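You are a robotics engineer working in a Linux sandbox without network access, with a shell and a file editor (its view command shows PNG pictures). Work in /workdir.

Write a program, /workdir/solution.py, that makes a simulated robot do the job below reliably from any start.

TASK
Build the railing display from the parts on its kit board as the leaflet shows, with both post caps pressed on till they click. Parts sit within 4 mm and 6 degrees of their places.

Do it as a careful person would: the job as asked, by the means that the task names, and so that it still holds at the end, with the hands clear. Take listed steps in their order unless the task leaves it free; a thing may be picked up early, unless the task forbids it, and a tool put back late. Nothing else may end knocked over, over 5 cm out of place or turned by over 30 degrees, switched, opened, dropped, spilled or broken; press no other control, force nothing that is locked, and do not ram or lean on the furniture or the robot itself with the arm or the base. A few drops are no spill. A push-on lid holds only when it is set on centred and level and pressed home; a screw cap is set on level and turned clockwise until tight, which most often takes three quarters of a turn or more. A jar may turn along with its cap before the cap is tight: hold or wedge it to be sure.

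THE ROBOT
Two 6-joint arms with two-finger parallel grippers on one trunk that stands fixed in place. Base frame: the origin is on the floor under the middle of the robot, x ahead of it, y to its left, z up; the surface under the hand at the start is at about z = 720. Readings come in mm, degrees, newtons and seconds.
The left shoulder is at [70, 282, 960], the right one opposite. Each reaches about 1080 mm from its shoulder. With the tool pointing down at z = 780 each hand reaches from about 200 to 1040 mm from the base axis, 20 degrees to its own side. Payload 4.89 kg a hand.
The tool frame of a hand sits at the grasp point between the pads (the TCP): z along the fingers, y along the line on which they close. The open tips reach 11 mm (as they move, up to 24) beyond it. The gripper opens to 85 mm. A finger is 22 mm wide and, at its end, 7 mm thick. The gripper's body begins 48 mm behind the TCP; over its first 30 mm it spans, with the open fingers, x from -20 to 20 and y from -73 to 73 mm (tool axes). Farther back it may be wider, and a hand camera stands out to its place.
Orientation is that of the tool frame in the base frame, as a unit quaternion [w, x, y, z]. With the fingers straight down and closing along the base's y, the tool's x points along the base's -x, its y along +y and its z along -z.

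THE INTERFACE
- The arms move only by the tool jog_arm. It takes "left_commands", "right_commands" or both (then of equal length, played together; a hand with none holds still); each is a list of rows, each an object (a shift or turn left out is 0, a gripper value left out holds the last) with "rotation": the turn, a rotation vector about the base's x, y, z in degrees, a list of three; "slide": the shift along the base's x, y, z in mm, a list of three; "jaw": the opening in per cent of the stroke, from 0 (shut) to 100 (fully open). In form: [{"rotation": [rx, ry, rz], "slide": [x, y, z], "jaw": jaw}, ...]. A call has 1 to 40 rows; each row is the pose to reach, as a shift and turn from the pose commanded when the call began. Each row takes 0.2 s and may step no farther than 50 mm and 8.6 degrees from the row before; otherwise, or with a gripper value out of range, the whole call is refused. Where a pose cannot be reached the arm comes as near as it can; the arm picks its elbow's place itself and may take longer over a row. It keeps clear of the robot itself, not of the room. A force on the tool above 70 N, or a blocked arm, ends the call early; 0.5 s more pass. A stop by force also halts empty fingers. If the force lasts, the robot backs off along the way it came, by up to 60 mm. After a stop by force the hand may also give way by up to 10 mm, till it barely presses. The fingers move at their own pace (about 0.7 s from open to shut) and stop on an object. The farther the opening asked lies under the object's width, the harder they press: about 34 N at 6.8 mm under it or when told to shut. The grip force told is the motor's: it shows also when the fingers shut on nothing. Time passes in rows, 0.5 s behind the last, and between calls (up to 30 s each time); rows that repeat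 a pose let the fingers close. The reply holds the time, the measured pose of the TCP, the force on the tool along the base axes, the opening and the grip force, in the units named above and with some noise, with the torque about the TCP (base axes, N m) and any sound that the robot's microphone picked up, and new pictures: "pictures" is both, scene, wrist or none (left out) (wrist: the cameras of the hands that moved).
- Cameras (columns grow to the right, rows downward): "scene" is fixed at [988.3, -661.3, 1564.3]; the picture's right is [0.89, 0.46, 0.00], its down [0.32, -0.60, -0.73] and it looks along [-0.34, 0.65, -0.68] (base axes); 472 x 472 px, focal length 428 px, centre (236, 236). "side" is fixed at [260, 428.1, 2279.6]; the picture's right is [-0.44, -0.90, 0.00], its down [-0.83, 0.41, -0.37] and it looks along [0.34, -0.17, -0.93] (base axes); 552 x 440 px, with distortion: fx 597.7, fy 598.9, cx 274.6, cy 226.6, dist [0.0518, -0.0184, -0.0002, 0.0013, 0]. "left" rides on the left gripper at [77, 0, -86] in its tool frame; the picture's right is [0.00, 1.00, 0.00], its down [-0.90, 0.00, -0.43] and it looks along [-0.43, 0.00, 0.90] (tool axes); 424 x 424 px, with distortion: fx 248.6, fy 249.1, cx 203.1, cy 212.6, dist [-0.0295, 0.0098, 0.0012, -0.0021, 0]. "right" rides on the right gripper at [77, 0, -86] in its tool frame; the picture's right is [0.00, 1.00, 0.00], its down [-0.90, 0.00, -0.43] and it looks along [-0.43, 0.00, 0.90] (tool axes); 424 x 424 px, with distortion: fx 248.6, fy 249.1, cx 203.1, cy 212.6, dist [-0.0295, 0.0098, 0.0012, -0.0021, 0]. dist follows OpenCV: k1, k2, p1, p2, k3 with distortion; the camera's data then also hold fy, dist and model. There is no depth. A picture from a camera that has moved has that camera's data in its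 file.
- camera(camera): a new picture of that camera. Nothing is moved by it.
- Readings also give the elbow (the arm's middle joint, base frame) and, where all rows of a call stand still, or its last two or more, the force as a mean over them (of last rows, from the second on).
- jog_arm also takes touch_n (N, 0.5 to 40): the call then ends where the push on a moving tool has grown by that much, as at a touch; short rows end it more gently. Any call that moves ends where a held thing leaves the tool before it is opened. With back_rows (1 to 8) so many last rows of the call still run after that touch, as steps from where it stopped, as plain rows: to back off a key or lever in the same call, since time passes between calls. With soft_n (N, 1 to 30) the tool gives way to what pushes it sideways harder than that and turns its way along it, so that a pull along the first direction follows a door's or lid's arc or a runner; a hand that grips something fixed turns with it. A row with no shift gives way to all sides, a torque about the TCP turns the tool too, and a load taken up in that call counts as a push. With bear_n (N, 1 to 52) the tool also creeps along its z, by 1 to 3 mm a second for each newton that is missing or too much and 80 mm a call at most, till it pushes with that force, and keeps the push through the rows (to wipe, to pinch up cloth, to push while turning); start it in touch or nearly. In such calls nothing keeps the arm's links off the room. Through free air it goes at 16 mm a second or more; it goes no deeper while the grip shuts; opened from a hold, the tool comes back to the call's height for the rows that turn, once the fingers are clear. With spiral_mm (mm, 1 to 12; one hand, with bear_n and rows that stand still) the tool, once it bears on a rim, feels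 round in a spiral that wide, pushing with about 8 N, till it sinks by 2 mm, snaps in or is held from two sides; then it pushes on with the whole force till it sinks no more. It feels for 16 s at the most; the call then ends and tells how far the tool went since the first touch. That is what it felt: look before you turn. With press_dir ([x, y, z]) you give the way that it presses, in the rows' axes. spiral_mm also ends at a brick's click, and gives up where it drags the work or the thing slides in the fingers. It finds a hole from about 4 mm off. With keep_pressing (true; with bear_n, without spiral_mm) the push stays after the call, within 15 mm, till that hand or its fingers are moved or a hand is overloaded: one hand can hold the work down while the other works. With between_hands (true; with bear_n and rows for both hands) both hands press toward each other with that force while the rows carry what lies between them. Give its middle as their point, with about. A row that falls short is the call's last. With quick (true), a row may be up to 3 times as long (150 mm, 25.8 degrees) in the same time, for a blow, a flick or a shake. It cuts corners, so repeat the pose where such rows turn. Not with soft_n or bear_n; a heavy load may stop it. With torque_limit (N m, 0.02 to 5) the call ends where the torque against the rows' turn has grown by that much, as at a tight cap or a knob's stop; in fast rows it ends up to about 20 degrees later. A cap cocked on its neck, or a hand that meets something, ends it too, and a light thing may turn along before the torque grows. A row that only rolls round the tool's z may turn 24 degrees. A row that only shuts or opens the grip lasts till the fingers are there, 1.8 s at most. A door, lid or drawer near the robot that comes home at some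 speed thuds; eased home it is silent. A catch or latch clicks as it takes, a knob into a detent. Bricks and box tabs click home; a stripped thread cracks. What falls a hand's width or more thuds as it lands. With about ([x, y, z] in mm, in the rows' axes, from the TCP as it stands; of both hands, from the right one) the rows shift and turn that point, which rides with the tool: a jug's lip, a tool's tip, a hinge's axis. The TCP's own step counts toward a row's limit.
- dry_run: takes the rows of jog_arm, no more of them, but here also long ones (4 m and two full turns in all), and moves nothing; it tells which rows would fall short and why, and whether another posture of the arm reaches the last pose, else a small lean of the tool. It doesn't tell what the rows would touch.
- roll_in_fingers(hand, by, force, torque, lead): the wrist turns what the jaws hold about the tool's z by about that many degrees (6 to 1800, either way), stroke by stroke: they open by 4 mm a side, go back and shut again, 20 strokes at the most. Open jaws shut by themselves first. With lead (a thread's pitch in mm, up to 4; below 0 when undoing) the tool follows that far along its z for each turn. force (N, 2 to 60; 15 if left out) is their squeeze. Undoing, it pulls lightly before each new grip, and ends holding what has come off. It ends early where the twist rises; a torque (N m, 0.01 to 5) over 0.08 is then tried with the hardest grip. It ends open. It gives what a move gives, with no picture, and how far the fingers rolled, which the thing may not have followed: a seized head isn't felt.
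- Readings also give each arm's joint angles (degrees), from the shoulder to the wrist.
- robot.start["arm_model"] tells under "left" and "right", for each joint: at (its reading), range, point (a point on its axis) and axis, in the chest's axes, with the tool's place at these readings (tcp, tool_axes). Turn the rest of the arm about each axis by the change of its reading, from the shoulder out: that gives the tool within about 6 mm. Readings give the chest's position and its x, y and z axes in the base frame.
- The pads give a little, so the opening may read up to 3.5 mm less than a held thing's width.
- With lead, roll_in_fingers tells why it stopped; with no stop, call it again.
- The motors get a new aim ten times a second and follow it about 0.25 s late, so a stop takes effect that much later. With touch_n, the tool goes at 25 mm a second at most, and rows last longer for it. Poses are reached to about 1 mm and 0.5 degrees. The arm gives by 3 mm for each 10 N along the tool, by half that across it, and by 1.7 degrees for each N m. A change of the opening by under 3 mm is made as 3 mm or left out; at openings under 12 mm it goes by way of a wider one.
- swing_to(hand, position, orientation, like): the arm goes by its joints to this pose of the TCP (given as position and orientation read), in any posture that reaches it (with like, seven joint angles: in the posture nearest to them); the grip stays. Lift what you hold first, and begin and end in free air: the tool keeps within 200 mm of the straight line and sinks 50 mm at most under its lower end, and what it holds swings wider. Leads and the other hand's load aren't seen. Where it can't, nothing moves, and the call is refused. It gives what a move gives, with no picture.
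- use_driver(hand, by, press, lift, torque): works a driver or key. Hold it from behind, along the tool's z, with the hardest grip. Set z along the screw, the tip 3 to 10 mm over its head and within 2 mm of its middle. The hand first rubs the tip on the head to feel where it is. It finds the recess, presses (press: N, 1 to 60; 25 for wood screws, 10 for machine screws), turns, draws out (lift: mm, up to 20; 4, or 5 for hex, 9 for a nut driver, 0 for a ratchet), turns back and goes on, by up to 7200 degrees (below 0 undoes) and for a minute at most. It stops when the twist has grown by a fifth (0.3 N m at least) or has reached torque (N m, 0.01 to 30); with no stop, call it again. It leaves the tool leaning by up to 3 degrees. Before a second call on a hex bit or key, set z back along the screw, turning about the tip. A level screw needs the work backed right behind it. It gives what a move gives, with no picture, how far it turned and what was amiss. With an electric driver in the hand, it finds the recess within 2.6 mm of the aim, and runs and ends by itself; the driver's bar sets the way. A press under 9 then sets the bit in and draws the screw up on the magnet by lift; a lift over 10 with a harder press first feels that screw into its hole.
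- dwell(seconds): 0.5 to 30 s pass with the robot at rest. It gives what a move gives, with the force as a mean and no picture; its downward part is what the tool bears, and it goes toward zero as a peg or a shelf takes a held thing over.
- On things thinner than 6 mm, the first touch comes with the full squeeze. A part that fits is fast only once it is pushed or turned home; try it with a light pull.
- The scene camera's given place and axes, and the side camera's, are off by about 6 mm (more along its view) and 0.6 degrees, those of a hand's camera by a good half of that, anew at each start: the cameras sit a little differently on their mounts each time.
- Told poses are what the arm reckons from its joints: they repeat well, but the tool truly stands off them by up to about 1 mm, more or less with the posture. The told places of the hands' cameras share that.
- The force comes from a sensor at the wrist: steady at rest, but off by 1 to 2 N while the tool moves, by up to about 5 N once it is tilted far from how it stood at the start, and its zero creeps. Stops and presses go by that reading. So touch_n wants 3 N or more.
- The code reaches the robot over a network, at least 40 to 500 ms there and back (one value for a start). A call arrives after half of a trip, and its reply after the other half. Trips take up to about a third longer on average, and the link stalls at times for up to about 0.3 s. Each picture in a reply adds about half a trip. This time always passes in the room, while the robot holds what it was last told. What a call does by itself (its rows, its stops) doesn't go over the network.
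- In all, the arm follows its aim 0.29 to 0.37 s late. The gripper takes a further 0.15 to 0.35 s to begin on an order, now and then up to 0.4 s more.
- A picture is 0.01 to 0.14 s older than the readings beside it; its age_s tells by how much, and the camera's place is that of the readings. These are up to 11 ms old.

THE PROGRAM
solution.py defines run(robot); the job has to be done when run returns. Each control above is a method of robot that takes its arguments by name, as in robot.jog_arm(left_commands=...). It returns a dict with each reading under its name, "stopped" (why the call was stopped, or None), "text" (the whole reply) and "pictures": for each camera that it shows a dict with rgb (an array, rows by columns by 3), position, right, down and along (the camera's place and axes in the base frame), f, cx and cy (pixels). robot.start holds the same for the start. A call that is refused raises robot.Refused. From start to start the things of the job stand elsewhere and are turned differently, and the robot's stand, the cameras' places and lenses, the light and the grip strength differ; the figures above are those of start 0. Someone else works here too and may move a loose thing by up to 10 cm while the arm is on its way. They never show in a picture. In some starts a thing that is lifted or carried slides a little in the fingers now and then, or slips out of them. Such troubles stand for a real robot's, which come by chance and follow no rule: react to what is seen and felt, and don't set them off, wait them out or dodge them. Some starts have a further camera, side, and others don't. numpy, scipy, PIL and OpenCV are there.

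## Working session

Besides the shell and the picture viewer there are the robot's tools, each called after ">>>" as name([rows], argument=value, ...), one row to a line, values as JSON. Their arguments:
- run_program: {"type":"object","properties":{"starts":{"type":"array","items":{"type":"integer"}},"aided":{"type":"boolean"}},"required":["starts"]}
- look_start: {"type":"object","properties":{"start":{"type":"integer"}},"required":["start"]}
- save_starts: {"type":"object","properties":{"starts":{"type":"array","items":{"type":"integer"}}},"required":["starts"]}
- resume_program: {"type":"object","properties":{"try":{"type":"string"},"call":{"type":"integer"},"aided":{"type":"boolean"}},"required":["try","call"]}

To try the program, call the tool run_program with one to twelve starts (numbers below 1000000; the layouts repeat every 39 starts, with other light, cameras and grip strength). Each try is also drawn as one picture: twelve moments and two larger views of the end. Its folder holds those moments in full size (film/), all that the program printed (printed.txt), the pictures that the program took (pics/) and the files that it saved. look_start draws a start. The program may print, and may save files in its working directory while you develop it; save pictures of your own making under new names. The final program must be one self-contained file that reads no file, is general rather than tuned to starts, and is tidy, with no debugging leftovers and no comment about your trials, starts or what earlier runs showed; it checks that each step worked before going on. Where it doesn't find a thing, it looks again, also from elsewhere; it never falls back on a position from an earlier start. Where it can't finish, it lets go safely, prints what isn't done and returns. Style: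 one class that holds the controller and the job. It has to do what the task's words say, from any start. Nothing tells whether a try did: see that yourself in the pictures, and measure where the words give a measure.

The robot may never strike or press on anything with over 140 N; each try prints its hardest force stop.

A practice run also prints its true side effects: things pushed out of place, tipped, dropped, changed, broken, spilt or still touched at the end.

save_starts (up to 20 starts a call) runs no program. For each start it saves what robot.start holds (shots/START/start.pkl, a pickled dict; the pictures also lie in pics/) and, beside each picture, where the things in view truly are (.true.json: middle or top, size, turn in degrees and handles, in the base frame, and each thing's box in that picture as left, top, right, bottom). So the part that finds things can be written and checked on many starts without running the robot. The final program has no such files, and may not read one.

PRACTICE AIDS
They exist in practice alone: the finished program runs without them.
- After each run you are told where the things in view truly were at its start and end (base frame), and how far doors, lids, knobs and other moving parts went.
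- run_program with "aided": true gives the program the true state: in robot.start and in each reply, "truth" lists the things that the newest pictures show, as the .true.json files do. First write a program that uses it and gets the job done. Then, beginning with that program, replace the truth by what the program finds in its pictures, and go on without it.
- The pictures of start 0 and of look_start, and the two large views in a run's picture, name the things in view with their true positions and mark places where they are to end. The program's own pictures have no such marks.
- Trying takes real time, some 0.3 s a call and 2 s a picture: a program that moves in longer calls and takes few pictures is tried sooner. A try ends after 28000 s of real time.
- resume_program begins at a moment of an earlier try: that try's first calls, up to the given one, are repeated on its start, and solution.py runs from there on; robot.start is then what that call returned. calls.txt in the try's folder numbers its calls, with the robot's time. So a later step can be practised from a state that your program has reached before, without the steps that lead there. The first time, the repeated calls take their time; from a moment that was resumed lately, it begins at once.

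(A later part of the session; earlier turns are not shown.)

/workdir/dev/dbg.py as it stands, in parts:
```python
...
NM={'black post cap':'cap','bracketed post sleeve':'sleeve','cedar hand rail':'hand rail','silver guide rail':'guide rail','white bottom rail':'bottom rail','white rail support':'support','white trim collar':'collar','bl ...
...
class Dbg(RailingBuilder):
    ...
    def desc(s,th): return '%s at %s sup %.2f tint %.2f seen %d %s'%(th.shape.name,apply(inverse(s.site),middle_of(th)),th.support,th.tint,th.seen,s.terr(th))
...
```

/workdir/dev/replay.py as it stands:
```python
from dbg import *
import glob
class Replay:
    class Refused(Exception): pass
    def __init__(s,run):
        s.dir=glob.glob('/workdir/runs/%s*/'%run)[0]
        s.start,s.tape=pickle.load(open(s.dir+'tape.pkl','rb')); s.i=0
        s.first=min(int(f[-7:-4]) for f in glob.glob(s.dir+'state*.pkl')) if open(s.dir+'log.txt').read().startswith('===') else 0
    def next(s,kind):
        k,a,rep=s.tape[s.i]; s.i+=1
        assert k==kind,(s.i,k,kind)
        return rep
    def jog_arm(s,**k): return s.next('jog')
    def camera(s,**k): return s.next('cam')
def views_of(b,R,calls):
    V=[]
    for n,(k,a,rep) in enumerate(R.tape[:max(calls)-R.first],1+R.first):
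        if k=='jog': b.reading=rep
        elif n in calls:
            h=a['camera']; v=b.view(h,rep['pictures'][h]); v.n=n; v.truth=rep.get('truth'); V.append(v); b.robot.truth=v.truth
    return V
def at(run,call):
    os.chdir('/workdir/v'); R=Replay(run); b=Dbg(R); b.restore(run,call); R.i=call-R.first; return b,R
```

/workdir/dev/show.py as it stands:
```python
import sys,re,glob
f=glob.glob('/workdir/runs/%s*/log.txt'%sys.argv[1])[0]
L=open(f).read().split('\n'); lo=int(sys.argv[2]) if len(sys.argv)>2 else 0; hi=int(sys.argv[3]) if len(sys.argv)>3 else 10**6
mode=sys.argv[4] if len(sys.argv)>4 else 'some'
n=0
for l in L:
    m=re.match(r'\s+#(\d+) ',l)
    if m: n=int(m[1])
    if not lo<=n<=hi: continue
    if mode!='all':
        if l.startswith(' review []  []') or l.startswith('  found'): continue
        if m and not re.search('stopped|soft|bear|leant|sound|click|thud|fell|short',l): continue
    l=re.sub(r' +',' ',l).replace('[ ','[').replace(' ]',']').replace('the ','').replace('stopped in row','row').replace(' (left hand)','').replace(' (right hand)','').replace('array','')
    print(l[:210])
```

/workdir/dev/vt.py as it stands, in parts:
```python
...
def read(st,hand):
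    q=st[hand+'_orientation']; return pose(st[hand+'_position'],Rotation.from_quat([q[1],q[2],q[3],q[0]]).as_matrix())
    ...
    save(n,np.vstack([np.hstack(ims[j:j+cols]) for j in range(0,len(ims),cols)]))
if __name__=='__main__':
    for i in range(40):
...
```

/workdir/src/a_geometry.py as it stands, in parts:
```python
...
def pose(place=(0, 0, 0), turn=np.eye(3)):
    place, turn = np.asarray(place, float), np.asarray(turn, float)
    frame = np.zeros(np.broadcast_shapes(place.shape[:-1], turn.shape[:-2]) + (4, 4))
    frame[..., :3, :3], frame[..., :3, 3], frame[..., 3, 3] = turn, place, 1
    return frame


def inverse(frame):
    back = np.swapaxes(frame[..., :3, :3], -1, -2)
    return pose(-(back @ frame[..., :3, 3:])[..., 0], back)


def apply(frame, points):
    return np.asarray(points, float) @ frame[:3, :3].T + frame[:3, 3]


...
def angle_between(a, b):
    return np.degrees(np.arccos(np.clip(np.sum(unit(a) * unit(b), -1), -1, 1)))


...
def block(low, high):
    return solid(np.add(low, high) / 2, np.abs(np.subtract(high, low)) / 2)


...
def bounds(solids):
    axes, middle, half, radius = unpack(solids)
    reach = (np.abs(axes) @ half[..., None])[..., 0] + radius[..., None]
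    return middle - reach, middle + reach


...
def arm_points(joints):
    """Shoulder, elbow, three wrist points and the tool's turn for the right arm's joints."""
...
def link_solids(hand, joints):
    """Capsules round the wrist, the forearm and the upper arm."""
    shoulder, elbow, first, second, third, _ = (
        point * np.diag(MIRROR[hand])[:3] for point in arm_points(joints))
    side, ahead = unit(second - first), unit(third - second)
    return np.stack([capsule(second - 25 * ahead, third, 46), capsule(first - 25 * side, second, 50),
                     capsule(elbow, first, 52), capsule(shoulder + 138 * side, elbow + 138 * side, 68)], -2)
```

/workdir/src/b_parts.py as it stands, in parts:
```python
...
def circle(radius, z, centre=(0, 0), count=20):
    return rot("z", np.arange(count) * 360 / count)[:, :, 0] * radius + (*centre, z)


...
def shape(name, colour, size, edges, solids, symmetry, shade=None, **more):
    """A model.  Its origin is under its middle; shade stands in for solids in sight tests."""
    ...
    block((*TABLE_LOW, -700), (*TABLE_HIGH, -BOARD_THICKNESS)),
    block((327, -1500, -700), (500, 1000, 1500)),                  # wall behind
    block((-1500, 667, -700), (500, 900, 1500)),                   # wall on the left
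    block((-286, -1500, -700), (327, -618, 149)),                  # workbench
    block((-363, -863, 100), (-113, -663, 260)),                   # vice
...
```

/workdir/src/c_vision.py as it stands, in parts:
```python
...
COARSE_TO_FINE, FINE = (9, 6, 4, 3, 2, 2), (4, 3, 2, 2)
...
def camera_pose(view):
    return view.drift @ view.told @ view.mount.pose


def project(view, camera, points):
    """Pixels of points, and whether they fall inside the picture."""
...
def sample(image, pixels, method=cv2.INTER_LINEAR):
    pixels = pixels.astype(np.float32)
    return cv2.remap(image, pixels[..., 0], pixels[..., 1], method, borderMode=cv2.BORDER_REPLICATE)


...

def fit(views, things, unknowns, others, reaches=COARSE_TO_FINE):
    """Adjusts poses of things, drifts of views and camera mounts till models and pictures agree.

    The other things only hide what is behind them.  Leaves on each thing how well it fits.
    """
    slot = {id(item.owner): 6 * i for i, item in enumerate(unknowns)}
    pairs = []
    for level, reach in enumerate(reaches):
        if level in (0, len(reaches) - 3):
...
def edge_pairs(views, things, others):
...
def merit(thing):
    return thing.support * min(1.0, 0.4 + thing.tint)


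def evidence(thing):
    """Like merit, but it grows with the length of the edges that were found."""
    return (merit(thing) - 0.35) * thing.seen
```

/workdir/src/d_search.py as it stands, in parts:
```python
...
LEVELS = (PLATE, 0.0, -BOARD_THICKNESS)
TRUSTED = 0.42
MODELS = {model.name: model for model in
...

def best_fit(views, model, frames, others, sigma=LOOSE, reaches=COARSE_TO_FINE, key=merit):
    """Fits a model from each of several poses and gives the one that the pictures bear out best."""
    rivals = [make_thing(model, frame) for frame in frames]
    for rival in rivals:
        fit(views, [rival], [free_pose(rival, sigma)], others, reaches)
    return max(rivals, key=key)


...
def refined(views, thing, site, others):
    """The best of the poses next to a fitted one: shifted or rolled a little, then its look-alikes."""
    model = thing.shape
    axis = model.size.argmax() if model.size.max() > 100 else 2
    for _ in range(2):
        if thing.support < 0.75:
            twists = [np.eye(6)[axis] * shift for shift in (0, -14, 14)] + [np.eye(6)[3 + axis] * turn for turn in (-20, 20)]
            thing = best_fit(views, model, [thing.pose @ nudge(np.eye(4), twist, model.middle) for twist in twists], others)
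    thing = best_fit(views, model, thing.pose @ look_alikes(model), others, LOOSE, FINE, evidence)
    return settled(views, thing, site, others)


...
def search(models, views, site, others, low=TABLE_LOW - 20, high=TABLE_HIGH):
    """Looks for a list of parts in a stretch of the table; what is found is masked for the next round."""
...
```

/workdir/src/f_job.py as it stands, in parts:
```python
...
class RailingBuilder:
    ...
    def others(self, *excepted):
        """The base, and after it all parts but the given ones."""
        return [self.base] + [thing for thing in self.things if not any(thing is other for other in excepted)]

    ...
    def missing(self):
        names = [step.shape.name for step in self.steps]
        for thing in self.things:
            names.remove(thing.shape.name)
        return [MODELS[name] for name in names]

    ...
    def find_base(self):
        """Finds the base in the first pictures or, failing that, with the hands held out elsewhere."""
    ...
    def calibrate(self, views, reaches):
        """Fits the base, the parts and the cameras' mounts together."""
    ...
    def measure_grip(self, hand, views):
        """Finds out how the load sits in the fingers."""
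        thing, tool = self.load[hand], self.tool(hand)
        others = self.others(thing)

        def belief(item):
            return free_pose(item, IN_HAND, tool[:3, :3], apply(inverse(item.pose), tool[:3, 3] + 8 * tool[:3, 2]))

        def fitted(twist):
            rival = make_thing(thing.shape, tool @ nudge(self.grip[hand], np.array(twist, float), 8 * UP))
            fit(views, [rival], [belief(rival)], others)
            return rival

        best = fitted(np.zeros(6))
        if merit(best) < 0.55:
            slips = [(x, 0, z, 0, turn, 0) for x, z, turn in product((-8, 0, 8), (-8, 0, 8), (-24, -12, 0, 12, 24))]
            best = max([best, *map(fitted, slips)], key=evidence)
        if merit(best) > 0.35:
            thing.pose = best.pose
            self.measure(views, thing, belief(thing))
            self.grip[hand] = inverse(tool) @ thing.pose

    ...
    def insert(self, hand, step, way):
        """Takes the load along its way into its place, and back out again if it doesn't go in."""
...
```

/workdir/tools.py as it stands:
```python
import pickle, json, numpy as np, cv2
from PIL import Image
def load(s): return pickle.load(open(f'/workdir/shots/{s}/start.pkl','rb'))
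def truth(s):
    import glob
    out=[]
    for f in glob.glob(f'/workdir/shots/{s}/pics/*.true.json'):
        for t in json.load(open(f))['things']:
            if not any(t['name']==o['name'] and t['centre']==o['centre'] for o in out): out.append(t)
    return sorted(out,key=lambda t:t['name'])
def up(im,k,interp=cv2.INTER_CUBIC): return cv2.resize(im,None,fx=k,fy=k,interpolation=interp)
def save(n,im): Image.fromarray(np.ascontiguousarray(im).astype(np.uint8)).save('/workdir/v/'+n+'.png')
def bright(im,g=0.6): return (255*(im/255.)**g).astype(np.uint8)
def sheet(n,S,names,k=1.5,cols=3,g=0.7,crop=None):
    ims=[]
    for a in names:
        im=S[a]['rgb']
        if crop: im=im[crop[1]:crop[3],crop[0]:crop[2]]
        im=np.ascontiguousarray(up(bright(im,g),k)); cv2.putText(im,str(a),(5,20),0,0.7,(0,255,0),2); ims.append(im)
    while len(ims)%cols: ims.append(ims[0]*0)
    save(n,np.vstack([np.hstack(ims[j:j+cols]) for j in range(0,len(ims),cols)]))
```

```bash
cd /workdir; tail -qn1 runs/012_*/log.txt; grep -B4 -A22 "PRINT sleeve: the sleeve slipped" runs/012_start5/log.txt | cut -c1-230; grep -B3 -A16 "PRINT baluster: the" runs/012_start5/log.txt | cut -c1-230; python dev/show.py 012_start5 420
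```

```text
END real 295 cpu 64
END real 296 cpu 83
END real 615 cpu 86
END real 203 cpu 55
END real 710 cpu 71
END real 518 cpu 61
   #86 t195 l n5  p[855.3 -79.1 985.4] f[ 1.6  0.4 -3.4] w55.9  
 measure #87 sleeve at [  48.3 -312.2  155.1] sup 0.79 tint 0.90 seen 216 vs truth [0.8 0.  0. ] yaw 175.4/175 tilt 0.2/0 drift [ 0.5 -0.3 -0.2]
 grip change [-0.9 -0.4  0.1  0.1  0.3 -0.1]
   #88 t197 l n34  p[ 842.9  -71.  1059.8] f[ 1.4  0.8 -1.4] w1.3 stopped in row 5 (left hand): the held thing left the tool 
PRINT sleeve: the sleeve slipped out of the fingers
   #89 t203 l n28  p[ 519.5  449.9 1100.4] f[ 0.7 -0.3 -0.5] w0.0  
   #90 t204 r n1  jaw85 p[ 479.8 -399.9 1149.5] f[-0.4 -0.7  0.1] w85.3  
   #91 t209 r n19  p[ 766.4  -94.  1019.9] f[-0.7 -0.8 -0.7] w85.3  
   #93 t214 r n21  p[ 871.4 -154.5 1020.2] f[-1.   0.   0.4] w85.3  
   #95 t217 r n11  p[ 788.5   33.8 1004.6] f[-0.4 -1.4 -0.6] w85.3  
  found sleeve at [  47.  -309.3  109.9] sup 0.84 tint 0.75 seen 588 vs truth [ 0.5  0.1 -0.2] yaw 174.6/175 tilt 0.0/0
  missing [] cpu 36
PICK left sleeve at [  47.  -309.3  109.9] sup 0.84 tint 0.75 seen 588 vs truth [ 0.5  0.1 -0.2] yaw 174.6/175 tilt 0.0/0 grasp [  5.6   0.  209.7] z [ 0.5 -0.  -0.9] x [-0.9  0.1 -0.5]
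   #97 t226 r n28  p[ 480.1 -399.5 1149.6] f[-0.3 -0.4 -0.2] w85.3  
   #98 t228 l n1  jaw68 p[ 519.9  450.2 1100.1] f[ 0.3  0.3 -0.1] w68.4  
   #99 t234 l n28  p[ 820.1  -73.6 1001. ] f[ 1.3  0.6 -0.6] w68.4  
 review []  []
   #101 t235 l n1  p[826.7 -73.5 989.3] f[ 1.4  0.7 -0.6] w68.4  
   #102 t238 l n12 touch6 p[853.9 -75.6 940.1] f[ 1.7  0.5 -0.7] w68.4  
   #103 t240 l n1  jaw0 p[854.7 -75.4 940.2] f[ 1.3  0.7 -1.3] w55.9  
   #104 t242 l n5  p[855.  -75.2 984.8] f[ 1.6  0.6 -3.4] w55.9  
 measure #105 sleeve at [  48.2 -308.8  154.8] sup 0.80 tint 0.88 seen 215 vs truth [ 0.7 -0.5 -0.2] yaw 174.6/175 tilt 0.1/0 drift [ 0.4 -0.3 -0.3]
 grip change [-1.3 -0.3 -0.1  0.2  0.   0.1]
   #106 t250 l n34  p[ 812.8  395.9 1086.1] f[ 1.6  0.9 -3.8] w55.9  
   #107 t259 r n40  p[677.8 365.6 966.8] f[ 0.4 -1.2 -0.7] w85.3  
 measure #110 sleeve at [ -1.2 169.1 257. ] sup 0.76 tint 0.86 seen 326 vs truth [-1.  -0.4  1. ] yaw -90.3/-90 tilt 0.2/0 drift [ 0.4 -0.3  0.4] [-0.   0.4  0.1]
 grip change [ 0.7  0.8 -1.2  0.1  0.1 -0. ]
   #288 t668 l n12 touch6 p[ 756.1 -134.7  884.1] f[0.  0.1 0.4] w27.6  
   #289 t669 l n1  jaw0 p[ 756.1 -134.7  884.2] f[-0.1  0.   0. ] w15.1  
   #290 t671 l n5  p[ 756.  -134.4  929.1] f[ 0.3  0.1 -0.9] w0.0 stopped in row 5 (left hand): the held thing left the tool 
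PRINT baluster: the baluster slipped out of the fingers
   #291 t678 l n31  p[ 520.1  449.9 1099.8] f[ 0.5 -0.4 -0.4] w0.0  
   #292 t679 r n1  jaw85 p[ 480.  -400.2 1150.3] f[-0.2 -0.5  0. ] w85.3  
   #293 t682 r n14  p[ 697.6 -197.5 1020. ] f[-0.4 -1.2  0.3] w85.3  
   #295 t687 r n20  p[ 818.8 -196.7 1019.7] f[-0.6 -0.9  1.1] w85.3  
   #297 t692 r n17  p[ 649.7   50.1 1025.6] f[-0.1 -1.5 -0.7] w85.3  
  found baluster at [ -55.  -370.    72.9] sup 0.87 tint 0.95 seen 148 vs truth [ 0.5 -0.6 -0.1] yaw 0.0/-90 tilt 0.2/0
  missing [] cpu 57
PICK left baluster at [ -55.  -370.    72.9] sup 0.87 tint 0.95 seen 148 vs truth [ 0.5 -0.6 -0.1] yaw 0.0/-90 tilt 0.2/0 grasp [ -2.9   2.9 153.4] z [ 0.2 -0.2 -1. ] x [-0.7  0.7 -0.3]
   #299 t702 r n28  p[ 480.2 -399.2 1149. ] f[ 0.1 -0.3  0.2] w85.3  
   #300 t704 l n1  jaw28 p[ 520.1  449.6 1099.9] f[ 0.3  0.  -0.6] w28.1  
   #301 t710 l n28  p[ 742.4 -121.7  951.8] f[ 0.  -0.1 -0.2] w28.1  
 review []  []
   #303 t711 l n1  p[ 744.5 -124.6  937.8] f[ 0.1  0.1 -0.2] w28.1  
   #304 t714 l n12 touch6 p[ 755.4 -134.2  884.2] f[ 0.3 -0.1  0. ] w28.1  
   #305 t716 l n1  jaw0 p[ 755.5 -134.1  884.3] f[ 0.2 -0.4  0. ] w15.6  
   #306 t718 l n5  p[ 755.4 -134.   929.3] f[ 0.3 -0.1 -0.7] w15.6  
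 measure #423 cap at [-0.2 170.5 256.] sup 0.84 tint 0.78 seen 161 vs truth [0.2 -0.1 1.1] yaw 0.4/-180 tilt 0.0/0 drift [-0. 0.2 0.2] [-0.5 0.3 0.2]
=== STEP cap [0. -170. 238.] call 423 real 669 cpu 70
PICK left cap at [45.5 290.7 17.4] sup 0.79 tint 0.85 seen 313 vs truth [-0.3 -0.8 0.5] yaw 16.7/17 tilt 0.1/0 grasp [0. 2.7 27.9] z [0.1 -0.2 -1.] x [-0.3 0.9 -0.3]
 measure #432 cap at [45.7 290.6 62.5] sup 0.63 tint 0.91 seen 80 vs truth [-0.1 0.1 0.5] yaw 16.7/17 tilt 0.2/0 drift [-0.2 0.3 0.2]
 grip change [-0.2 -0. -0.3 0. 0.3 -0.3]
 measure #437 cap at [-1.4 -170.7 275.6] sup 0.69 tint 0.93 seen 122 vs truth [0. -0.3 0.6] yaw -0.0/90 tilt 0.7/0 drift [0.1 -0.3 -0.2] [-0.4 -0.2 0.3]
 grip change [0.6 -0.4 -0.3 -0. 0.3 0.1]
 #441 t1038 l n12 touch9.0 soft3 p[810. 62.7 998.8] f[0.3 -0.7 5.3] w60.1 
 #446 t1048 l n12 touch6 p[815.1 62. 1031.8] f[0.5 -0.1 0.8] w0.0 row 12: TOUCH 
 #447 t1052 l n12 bear40 p[814.3 61.8 1030.7] f[0.5 0.8 40.7] w0.0 heard: snap
 measure #451 cap at [-1. -170.7 255.8] sup 0.85 tint 0.93 seen 126 vs truth [0.4 -0.2 0.8] yaw -0.1/90 tilt 0.1/0 drift [0. -0.3 -0.3] [-0.4 -0.2 0.1]
END real 710 cpu 71
```

```bash
cd /workdir && python dev/show.py 012_start4 28 70 all | head -40; grep -h -A3 "leant" runs/012_*/log.txt | grep leant | cut -c1-200; for s in 1 2 3 5 6; do grep "grip change" runs/012_start$s/log.txt | python -c "
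import sys,re,numpy as np
for l in sys.stdin:
    v=np.array([float(x) for x in re.findall(r'-?\d+\.\d*',l)])
    if np.abs(v[:3]).max()>3 or np.abs(v[3:]).max()>2: print($s,v)
"; done
```

```text
 #29 t102 r n28 p[479.7 -400. 1149.9] f[0.8 0.6 0.3] w85.1 
 #30 t103 l n1 jaw85 p[519.6 449.8 1099.7] f[0.7 -0.4 -0.4] w85.1 
 #31 t108 l n18 p[803.1 142.1 1071.2] f[-0.5 1.3 0.7] w85.1 
 #33 t111 l n10 p[752.3 372.8 1071.1] f[0.4 -0.5 -0.2] w85.1 
 #35 t115 l n11 p[823.1 412.8 1061.] f[0. -0.6 0.2] w85.1 
 #37 t118 l n9 p[863.3 627.5 1060.9] f[0.1 0.1 0.2] w85.1 
 #39 t123 l n16 p[762.6 721.6 1061.2] f[0.3 0. -0.3] w85.1 
 #41 t127 l n16 p[833.6 748.8 1050.9] f[0.2 -0.1 -0.2] w85.1 
 #43 t133 l n19 p[520.2 450.3 1099.7] f[0.2 0.6 -0.1] w85.1 
 #44 t134 r n1 jaw85 p[479.7 -400. 1149.9] f[0.8 0.1 0.7] w85.1 
 #45 t138 r n14 p[752.9 -237.1 1111.1] f[-0.2 0. 0.6] w85.1 
 #47 t142 r n16 p[803.4 -158.2 1111.1] f[0.3 -0.2 0.5] w85.1 
 #49 t151 r n33 p[832.7 -287.8 1111.2] f[0.1 0. 0.4] w85.1 
 #51 t155 r n16 p[903.3 -177.9 1090.6] f[-0.1 -1. 0.] w85.1 
 #53 t159 r n10 p[762.2 12.9 1081.4] f[0.2 -0.4 0.] w85.1 
 #55 t162 r n7 p[853.5 72.5 1081.4] f[0.3 -1.2 -0.6] w85.1 
 review [('gui', ([0.5, 0.2, -0.6, -0.1, -1.3, -0.]))] []
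 found sleeve at [-72. -558.2 98.9] sup 0.81 tint 0.73 seen 472 vs truth [0.1 -0.8 -0.1] yaw -115.7/-116 tilt 0.0/0
 missing [] cpu 49
=== STEP collar [0. 170. 28.] call 56 real 183 cpu 50
PICK left collar at [54.8 524.6 5.] sup 0.83 tint 0.98 seen 506 vs truth [-1.7 0.1 -0.] yaw -3.4/177 tilt 10.7/10 grasp [-0. -30.1 22.4] z [0. 0.3 -0.9] x [-0.1 -0.9 -0.3]
 #57 t177 r n27 p[480. -400.2 1149.1] f[0.5 0.1 0.2] w85.1 
 #58 t178 l n1 jaw85 p[520.4 450.3 1099.7] f[0.2 0.1 -0.2] w85.1 
 #59 t184 l n25 p[913.3 757. 821.4] f[0.7 -0.7 1.] w85.1 
 review [] []
 #61 t186 l n1 p[914.2 762.1 806.7] f[0.5 -0.4 1.2] w85.1 
 #62 t189 l n11 touch6 p[914.9 780.1 754.1] f[0.4 -0.8 0.7] w85.1 
 #63 t191 l n1 jaw0 p[915. 780. 754.6] f[0.4 -0.8 0.7] w74.0 
 #64 t193 l n5 p[914.9 779.8 799.7] f[0.6 -0.7 0.3] w74.3 
 grip change [0. 0. 0. 0. 0. 0.]
 #66 t195 l n22 p[915.1 778.8 800.7] f[0.3 -0.7 0.1] w0.0 row 1: held thing left tool 
PRINT collar: collar slipped out of fingers
 #67 t198 l n1 jaw85 p[915.1 778.7 800.7] f[0.6 -0.7 0.1] w85.1 
 route left None cpu 0.4
 route left None cpu 0.4
 route left None cpu 0.4
 route left None cpu 0.4
 route left None cpu 0.4
 route left None cpu 0.4
 route left None cpu 0.4
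1 [-0.5  0.1  1.1 -0.4  6.  -0.1]
1 [ 3.9 -0.6  6.4  0.5 -5.2  0.4]
3 [ 0.6  1.6 -0.5 -0.1  4.4  0. ]
3 [-2.6  1.2  2.6  0.4  3.1 -0.4]
3 [ 2.6 -0.2 -3.6 -0.  -2.9 -0. ]
3 [-3.9  0.6  2.4  0.2  2.6 -0.2]
3 [ 3.3  0.6 -3.2 -0.  -2.2  0. ]
5 [ 1.5  0.2 -2.2  0.  -2.8 -0.1]
5 [ 4.8  0.5  4.7 -0.1 -0.4  0.2]
5 [-0.9 -1.9  4.  -0.  -0.2  0.2]
```

```bash
cd /workdir && ls runs/012_start{2,3,6,1}/state* | tr '\n' ' ' | sed 's/runs.012_//g'; grep -h "found hand\|found sleeve" runs/012_start{2,3,6}/log.txt | cut -c1-150; python dev/show.py 012_start1 100 130 all
```

```text
start1/state028.pkl start1/state056.pkl start1/state084.pkl start1/state107.pkl start2/state056.pkl start2/state084.pkl start2/state107.pkl start2/state130.pkl start3/state084.pkl start3/state111.pkl start3/state134.pkl start3/state156.pkl start3/state178.pkl start3/state202.pkl start3/state236.pkl start3/state271.pkl start3/state294.pkl start3/state318.pkl start3/state342.pkl start3/state365.pkl start3/state387.pkl start6/state028.pkl start6/state058.pkl start6/state083.pkl start6/state102.pkl start6/state124.pkl start6/state147.pkl start6/state181.pkl start6/state215.pkl start6/state237.pkl start6/state259.pkl start6/state281.pkl start6/state303.pkl start6/state325.pkl   found hand rail at [-145.1 -320.3   12.9] sup 0.90 tint 0.88 seen 167 vs truth [ 0.4 -1.  -0.2] yaw 90.0/-90 tilt 0.0/0
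  found sleeve at [  30.  -352.3  109.9] sup 0.83 tint 0.86 seen 993 vs truth [ 0.2 -1.2 -0.2] yaw 98.3/98 tilt 0.0/0
  found sleeve at [171.  560.7 105.7] sup 0.42 tint 0.66 seen 401 vs truth [-41.7 786.6  88.5] yaw -1.2/-90 tilt 3.0/90
  found sleeve at [  30.8 -488.4  110. ] sup 0.89 tint 0.79 seen 616 vs truth [-0.4  0.9 -0.4] yaw -14.6/-14 tilt 0.0/0
  found sleeve at [  38.  -324.3  110. ] sup 0.85 tint 0.83 seen 1128 vs truth [ 0.5  0.9 -0.2] yaw 122.4/123 tilt 0.1/0
  found hand rail at [-141.7 -366.6    9.3] sup 0.54 tint 0.71 seen 449 vs truth [ 0.6 -0.7 -3.9] yaw 103.8/104 tilt 179.7/0
  found sleeve at [   5.9 -277.   110. ] sup 0.78 tint 0.81 seen 932 vs truth [ 0.1  1.  -0.2] yaw -53.9/-54 tilt 0.0/0
  found sleeve at [  63.  -534.1   98.9] sup 0.75 tint 0.79 seen 920 vs truth [-0.3  0.9 -0.3] yaw 174.9/175 tilt 0.0/0
  found hand rail at [-192.4 -303.7   13. ] sup 0.57 tint 0.65 seen 447 vs truth [0.4 0.6 5. ] yaw 89.6/-90 tilt 176.9/16
 #100 t262 l n1 p[861.6 411.1 1085.5] f[0.5 1.8 -2.1] w55.9 
 #101 t264 l n1 p[862.5 410.9 1085.] f[0.7 1.7 -2.2] w55.9 
 #102 t265 l n1 p[862. 410. 1084.8] f[1.1 1.3 -2.1] w55.9 
 #103 t273 l n34 touch9.0 soft3 p[862.2 410.6 967.1] f[0.7 1.9 2.2] w55.9 
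 #104 t275 l n1 jaw68 p[862.2 410.7 967.1] f[0.4 1.3 0.3] w68.4 
 #105 t277 l n6 p[861.3 459.2 1015.7] f[0.1 1. -0.2] w68.4 
 measure #107 sleeve at [-0.2 170. 138.1] sup 0.65 tint 0.74 seen 250 vs truth [0.5 2. 0.2] yaw -90.1/-90 tilt 0.2/0 drift [-0.3 -0.3 0.5] [1.2 0. 0.2]
=== STEP sleeve [0. -170. 28.] call 107 real 243 cpu 38
PICK right sleeve at [-63. -552.4 99.1] sup 0.83 tint 0.64 seen 492 vs truth [0.4 1.6 -0.2] yaw -91.7/-91 tilt 0.1/0 grasp [-7.9 0. 207.9] z [-0. -0.7 -0.7] x [0. 0.7 -0.7]
 #108 t284 l n23 p[520.1 450.2 1100.1] f[0.2 0.4 0.] w68.4 
 #109 t286 r n1 jaw68 p[785.2 326.3 999.6] f[-1.8 -0.9 0.1] w68.4 
 #110 t294 r n33 p[802.9 -260.9 978.2] f[1.8 -0.1 -0.6] w68.4 
 review [] []
 #112 t296 r n1 p[800.7 -273.4 965.8] f[1.2 -0.3 -0.5] w68.4 
 #113 t299 r n11 touch6 p[800.6 -311.5 927.] f[1.4 -0.1 -0.6] w68.4 
 #114 t301 r n1 jaw0 p[800.5 -311.2 927.2] f[1.4 -0.2 -0.5] w55.9 
 #115 t303 r n5 p[800.3 -311.9 972.2] f[1.7 -0.5 -2.9] w55.9 
 measure #116 sleeve at [-63.5 -553.2 144.] sup 0.76 tint 0.17 seen 47 vs truth [-0.1 1.8 -0.3] yaw -91.7/-91 tilt 0.1/0 drift [0. -0. -0.]
 grip change [-0. -0. -0.7 0. -0.7 -0.]
 #117 t313 r n40 p[702.2 -55. 1315.] f[-1.1 -1.9 -1.6] w55.9 
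 #118 t318 r n20 p[863.1 56.1 1085.6] f[-2.4 -1.8 2.8] w55.9 
 #119 t323 l n17 p[802.3 169.9 1073.7] f[0.1 0.7 -0.5] w68.4 
 measure #122 sleeve at [0.2 -160.5 250.5] sup 0.76 tint 0.75 seen 278 vs truth [1. 1.4 0.2] yaw 89.5/90 tilt 5.4/5 drift [-0.1 -0.6 0.1] [0.5 -0.2 0.4]
 grip change [3.9 -0.6 6.4 0.5 -5.2 0.4]
PRINT sleeve: it has shifted in fingers
SETDOWN
 route right None cpu 2.1
PRINT sleeve: there is no clear way for right hand
SETDOWN
 route right None cpu 2.1
PRINT sleeve: there is no clear way for right hand
SETDOWN
 route right None cpu 2.0
PRINT sleeve: there is no clear way for right hand
SETDOWN
 route right None cpu 2.0
PRINT sleeve: there is no clear way for right hand
SETDOWN
 route right None cpu 1.9
PRINT sleeve: there is no clear way for right hand
SETDOWN
 route right None cpu 1.9
PRINT sleeve: there is no clear way for right hand
SETDOWN
 route right None cpu 1.7
PRINT sleeve: there is no clear way for right hand
Traceback (most recent call last):
 File "/workdir/dev/dbg.py", line 89, in go
 try: (fn or Dbg.build)(b)
 ~~~~~~~~~~~~~~~~~^^^
 File "/workdir/src/f_job.py", line 529, in build
 self.complete(step)
 ~~~~~~~~~~~~~^^^^^^
 File "/workdir/dev/dbg.py", line 65, in complete
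 log('=== STEP',step.shape.name,step.goal[:3,3],'call',s.robot.n,'real %.0f cpu %.0f'%(time.time()-s.t0,time.process_time()-s.c0)); s.save(); super().complete(step)
 ~~~~~~~~~~~~~~~~^^^^^^
 File "/workdir/src/f_job.py", line 523, in complete
 raise Setback(f"{step.shape.name} could not be put in")
f_job.Setback: sleeve could not be put in

END real 295 cpu 64
```

```bash
cd /workdir && cat > dev/sv.py <<'E'
"""offline survey from a tape"""
from replay import *
from tools import save,bright,up
def survey_views(run,verbose=False):
    os.chdir('/workdir/v'); R=Replay(run); b=Dbg(R); b.overlay=lambda *a:None
    b.find_base()
    calls=[n for n,(k,a,r) in enumerate(R.tape[:28],1) if k=='cam']
    V=views_of(b,R,calls)
    T=[]
    for t in [t for v in V for t in v.truth or []]+list(R.start.get('truth') or []):
        if not any(t['name']==o['name'] and norm(np.subtract(t['centre'],o['centre']))<5 for o in T): T.append(t)
    b.robot.truth=T
    return b,V
def draw(v,things,k=1.5,col=(0,255,0),crop=None):
    im=np.ascontiguousarray(up(bright(v.rgb,.75),k))
    for _,t,e in edge_pairs([v],things,[]):
        for p in (project(v,camera_pose(v),apply(t.pose,t.shape.points[e.index]))[0]+.5)*k: cv2.circle(im,(int(p[0]),int(p[1])),0 if k<2.5 else 1,col,-1)
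    return im
def grid(n,ims,cols):
    ims=list(ims)
    while len(ims)%cols: ims.append(ims[0]*0)
    save(n,np.vstack([np.hstack(ims[j:j+cols]) for j in range(0,len(ims),cols)]))
def crops(V,things,centre,n=6,half=80,k=2.6):
    out=[]
    for v in V:
        p,ok=project(v,camera_pose(v),centre[None])
        if ok[0]:
            im=np.pad(draw(v,things,k),((300,300),(300,300),(0,0))); x,y=(p[0]*k+300).astype(int); h=int(half*k)
            out.append((norm(p[0]-212)+norm(camera_pose(v)[:3,3]-centre),im[y-h:y+h,x-h:x+h]))
    return [o[1] for o in sorted(out,key=lambda o:o[0])[:n]]
def report(b,allp=False):
    out=[]
    for th in b.things:
        T=[t for t in b.robot.truth if NM.get(t['name'])==th.shape.name]
        c=apply(th.pose,th.shape.middle+([9,0,0] if th.shape is SLEEVE else 0))
        if not T: out.append('?'+b.desc(th)); continue
        t=min(T,key=lambda t:norm(c-t['centre'])); tilt=angle_between(th.pose[:3,2],UP)
        dt=abs(tilt-t['tilt'])
        if th.shape in (BALUSTER,SUPPORT,COLLAR): dt=min(dt,abs(180-tilt-t['tilt']))
        if allp or norm(c-t['centre'])>3 or dt>3 or merit(th)<.55: out.append(('BAD ' if norm(c-t['centre'])>3 or dt>3 else 'low ')+b.desc(th))
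    return out
if __name__=='__main__':
    for run in sys.argv[1:]:
        t0=time.process_time(); b,V=survey_views(run); b.calibrate(V,COARSE_TO_FINE); b.search(V); b.calibrate(V,FINE)
        print(run,'missing',[m.name for m in b.missing()],'cpu %.0f'%(time.process_time()-t0),flush=True)
        for l in report(b): print('   ',l)
E
cat > /tmp/a.py <<'E'
import sys; sys.path.insert(0,'/workdir/dev')
from sv import *
ims=[]
for run,c in (('012_start2',(1036,-44,748)),('012_start3',(721,-182,744)),('012_start6',(620,-121,739))):
    b,V=survey_views(run); b.calibrate(V,COARSE_TO_FINE)
    ims+=crops(V,b.others(),np.array(c,float),3,100,2.1)
grid('t',ims,3)
E
python /tmp/a.py
```

```text
(no output)
```

View /workdir/v/t.png

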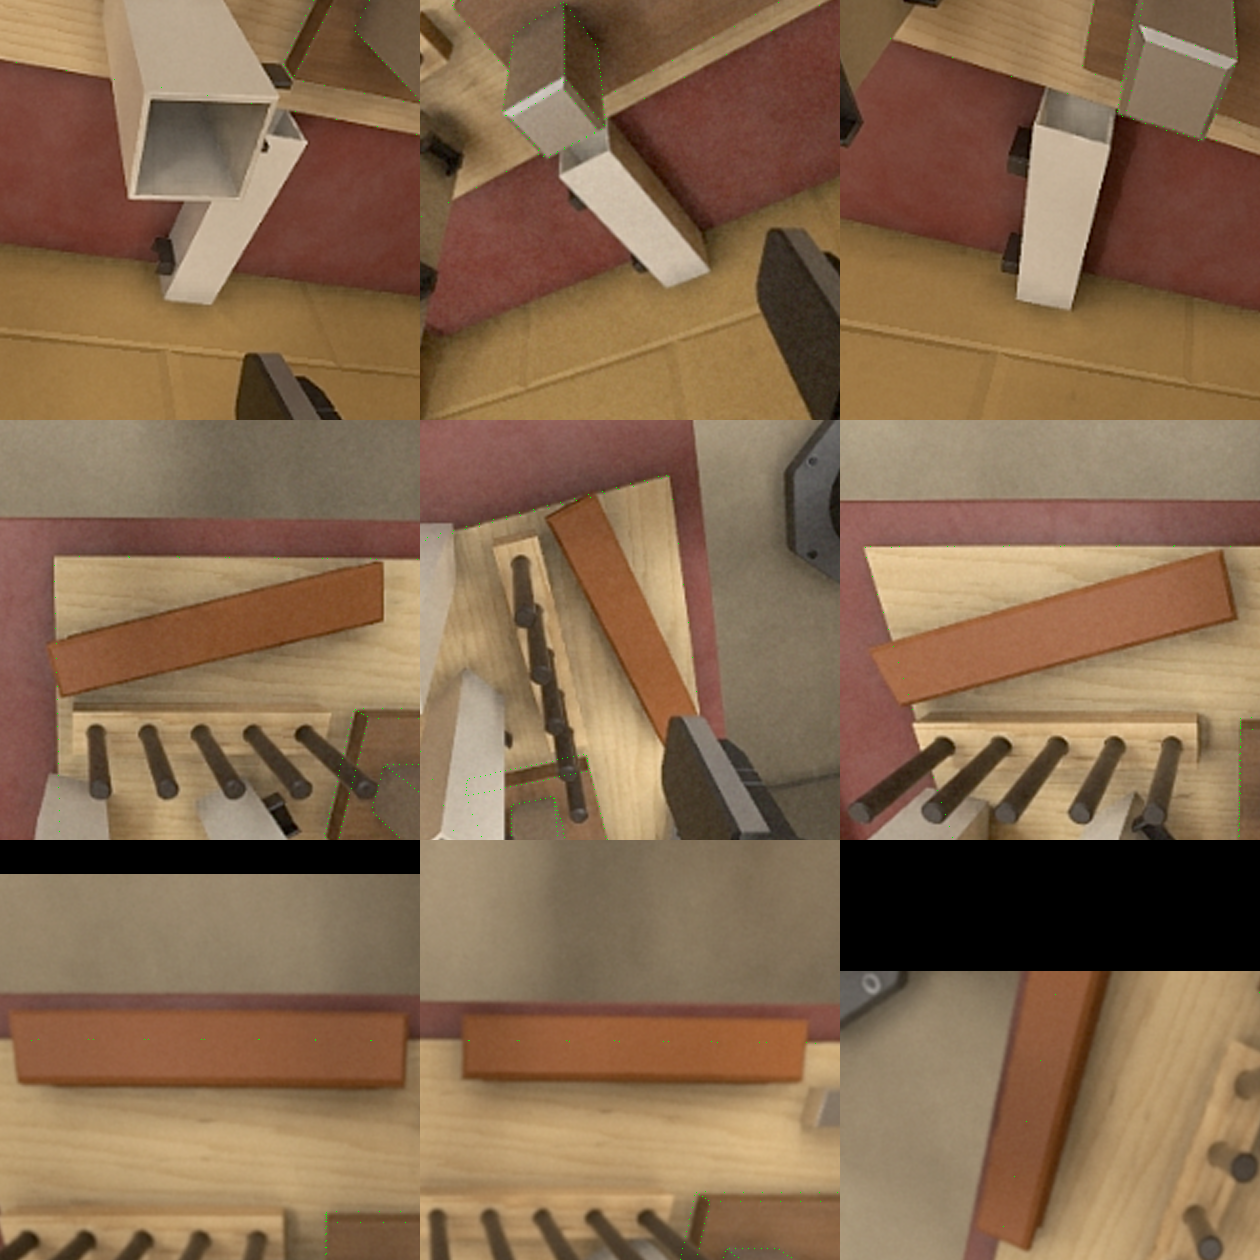

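```bash
cd /workdir && cat > /tmp/a.py <<'E'
import sys; sys.path.insert(0,'/workdir/dev')
from sv import *
for run in ('012_start2','012_start5','012_start3'):
    b,V=survey_views(run); b.calibrate(V,COARSE_TO_FINE)
    for name,vals in (('back',np.arange(315,370,3)),('left',np.arange(640,720,4))):
        sc=[]
        for d in vals:
            if name=='back': A,Z=np.meshgrid(np.arange(-560,60,1.5),np.arange(5,170,1.5)); P=np.dstack([A*0+d,A,Z])
            else: A,Z=np.meshgrid(np.arange(-400,100,1.5),np.arange(5,200,1.5)); P=np.dstack([A,A*0+d,Z])
            ims=[]
            for v in V:
                px,ok=project(v,inverse(b.site)@camera_pose(v),P)
                g=sample(v.tints[...,0],px); g=cv2.GaussianBlur(g,(0,0),1)-cv2.GaussianBlur(g,(0,0),4); ims.append(np.clip(g,-.04,.04)*(cv2.erode(ok.astype(np.uint8),np.ones((15,15)))))
            S=np.sum(ims,0); sc.append(((S**2).sum()-np.sum(np.square(ims)))/np.sum(np.square(ims)))
        print(run,name,vals[np.argmax(sc)],np.round(np.array(sc)*100).astype(int))
E
python /tmp/a.py
```

```text
012_start2 back 339 [ 97  93  96  99 101 104 109 115 117 112 103  93  85  78  70  60  51  44  41]
012_start2 left 644 [36 37 24  8  1 -3 -6 -4 -3 -1  0  0  3  5  3  0 -5 -8 -8 -8]
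012_start5 back 339 [ 69  69  73  78  85  93  99 104 105  97  87  78  70  63  55  50  46  39  32]
012_start5 left 644 [ 35  39  33  15   1  -5  -4   4   5   4   6   3   0  -1  -2  -5 -11 -15 -17 -16]
012_start3 back 339 [ 87  85  87  93 100 105 110 115 118 111 100  91  83  76  68  61  54  46  40]
012_start3 left 644 [18 27 20  8  6  7  5  6  6  5  3  3  6  7  7  7  3 -1 -3 -4]
```

```bash
cd /workdir && cat > /tmp/a.py <<'E'
import sys; sys.path.insert(0,'/workdir/dev')
from sv import *
b,V=survey_views('012_start5'); b.calibrate(V,COARSE_TO_FINE)
out=[]
for d in (620,643,667):
    A,Z=np.meshgrid(np.arange(-600,340,2.2),np.arange(330,-330,-2.2)); P=np.dstack([A,A*0+d,Z])
    T=0;W=0
    for v in V[:6]:
        px,ok=project(v,inverse(b.site)@camera_pose(v),P); T=T+sample(v.rgb.astype(np.float32),px)*ok[...,None]; W=W+ok
    out.append(bright(T/(W[...,None]+1e-3),.6))
w=out[0].shape[1]
grid('t',out+[cv2.resize(bright(V[k].rgb,.6),(w,out[0].shape[0])) for k in (2,3,4)],3)
E
python /tmp/a.py
```

```text
(no output)
```

View /workdir/v/t.png

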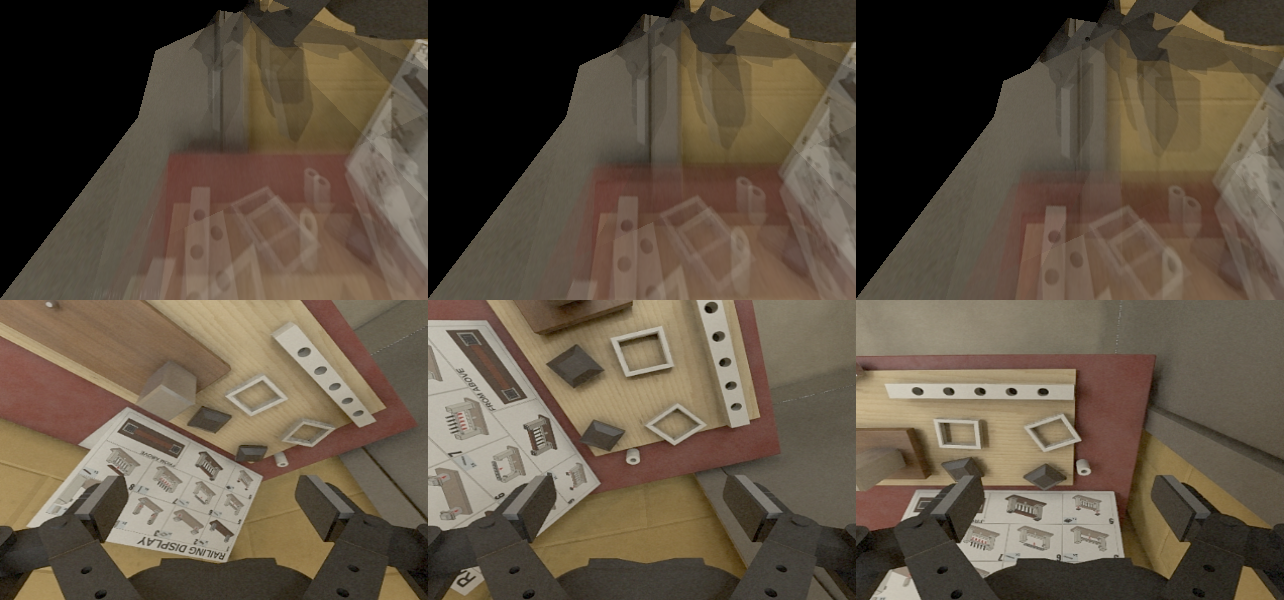

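```bash
cd /workdir && cat > /tmp/a.py <<'E'
import sys; sys.path.insert(0,'/workdir/dev')
from sv import *
s,t=pickle.load(open('/workdir/runs/007_start0/tape.pkl','rb'))
q=np.delete(t[12][2]['left_joint angles'],2); L=link_solids('left',q); print(bounds(L)[1]-(813,183,731), [p*(1,-1,1)-(813,183,731) for p in arm_points(q)[:5]])
for f in sorted(glob.glob('/workdir/runs/01[12]*/tape.pkl')):
    s,t=pickle.load(open(f,'rb')); by=[x for x in s.get('truth') or [] if 'guide' in x['name']]
    import re
    y0={'0':183,'1':233,'2':183,'3':183,'4':283,'5':233,'6':183}[f.split('start')[1][0]]
    Q=np.array([np.delete(r['left_joint angles'],2) for k,a,r in t if k=='jog']); hi=bounds(link_solids('left',Q))[1]
    print(f[14:24],hi[...,1].max(0)-y0)
b,V=survey_views('012_start5'); b.calibrate(V,COARSE_TO_FINE)
for xr,zr in (((-170,-105),(20,200)),((-105,-40),(20,200)),((-20,130),(20,200))):
        sc=[]; vals=np.arange(612,690,4)
        for d in vals:
            A,Z=np.meshgrid(np.arange(*xr,1.),np.arange(*zr,1.)); P=np.dstack([A,A*0+d,Z]); ims=[]
            for v in V[2:6]:
                px,ok=project(v,inverse(b.site)@camera_pose(v),P); ok&=px[...,1]<260
                g=sample(v.tints[...,0],px); g=cv2.GaussianBlur(g,(0,0),1.5)-cv2.GaussianBlur(g,(0,0),6); ims.append(np.clip(g,-.04,.04)*(cv2.erode(ok.astype(np.uint8),np.ones((9,9)))))
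            S=np.sum(ims,0); sc.append(((S**2).sum()-np.sum(np.square(ims)))/np.sum(np.square(ims)))
        print(xr,vals[np.argmax(sc)],np.round(np.array(sc)*100).astype(int))
E
python /tmp/a.py
```

```text
[[ -15.1  578.7  609.2]
 [ -94.6  660.4  612.8]
 [-166.3  641.6  625.7]
 [-401.5  326.6  641.7]] [array([-753.,  237.,  229.]), array([-545.5,  373.9,  573.7]), array([-218.3,  589.6,  562.8]), array([-144.6,  477.7,  562.8]), array([-61.1, 532.7, 560.8])]
011_start0 [539.7 640.6 620.4 355.9]
012_start1 [552.6 629.8 611.3 325.1]
012_start2 [549.8 629.1 610.4 336.2]
012_start3 [559.7 631.8 613.8 327.2]
012_start4 [556.6 626.5 608.6 278.3]
012_start5 [559.8 631.5 613.5 311.7]
012_start6 [549.  628.6 609.9 339.7]
(-170, -105) 640 [ -7  -9   8  15  36  51  64  66  61  40  20   5  -7 -10  -3   3   7   5   1   0]
(-105, -40) 644 [-24 -13 -21   2  18  15   7  19  30   9   2   0   0  -2  -9 -10  -9  -6  -3   0]
(-20, 130) 672 [  0  -1  -1  -1  -2   3   4   0   7  -6 -27 -13   2   9  34  35  24  14  10   5]
```

```bash
cd /workdir && cat > sub.py <<'E'
def sub(f,a,b):
    f={'a':'src/a_geometry.py','b':'src/b_parts.py','c':'src/c_vision.py','d':'src/d_search.py','e':'src/e_plan.py','f':'src/f_job.py'}.get(f,f); f='/workdir/'+f
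    t=open(f).read(); assert t.count(a)>=1,(f,a); open(f,'w').write(t.replace(a,b))
def between(f,a,b,new):
    f='/workdir/'+{'a':'src/a_geometry.py','b':'src/b_parts.py','c':'src/c_vision.py','d':'src/d_search.py','e':'src/e_plan.py','f':'src/f_job.py'}.get(f,f)
    t=open(f).read(); i=t.index(a); j=t.index(b,i) if b else len(t); open(f,'w').write(t[:i]+new+t[j:])
E
python - <<'E'
from sub import *
sub('b','''    block((327, -1500, -700), (500, 1000, 1500)),                  # wall behind
    block((-1500, 667, -700), (500, 900, 1500)),                   # wall on the left
''','''    block((338, -1500, -700), (500, 1000, 1500)),                  # wall behind
    block((-1500, 668, -700), (500, 900, 1500)),                   # wall on the left
    block((-1500, 640, -700), (-35, 900, 1500)),                   # door
''')
between('c','def evidence',None,'''def likeliest(rivals):
    """Of rival fits, the one with the most edges that are borne out nearly as well as the best one's."""
    par = 0.72 * max(map(merit, rivals))
    return max(rivals, key=lambda rival: (merit(rival) - par) * rival.seen)
''')
sub('d','reaches=COARSE_TO_FINE, key=merit):','reaches=COARSE_TO_FINE):')
sub('d','return max(rivals, key=key)','return likeliest(rivals)')
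sub('d','LOOSE, FINE, evidence)','LOOSE, FINE)')
sub('f','max([best, *map(fitted, slips)], key=evidence)','likeliest([best, *map(fitted, slips)])')
sub('d','TRUSTED = 0.42','TRUSTED = 0.47')
sub('dev/dbg.py',"        ims=[]\n","        ims=[]\n        if not views: return\n")
E
(python dev/sv.py 009 012_start{1,2,3} > /tmp/o1 &  python dev/sv.py 012_start{4,5,6} > /tmp/o2; wait); sleep 20; cat /tmp/o1 /tmp/o2 | cut -c1-170
```

```text
009 missing [] cpu 22
012_start1 missing [] cpu 26
012_start2 missing [] cpu 17
012_start3 missing ['cap'] cpu 23
012_start4 missing ['sleeve'] cpu 37
012_start5 missing [] cpu 20
012_start6 missing [] cpu 16
    BAD hand rail at [-193.3 -304.     7.6] sup 0.79 tint 0.82 seen 198 vs truth [-0.6  0.2 -0.3] yaw 89.5/-90 tilt 12.4/16
```

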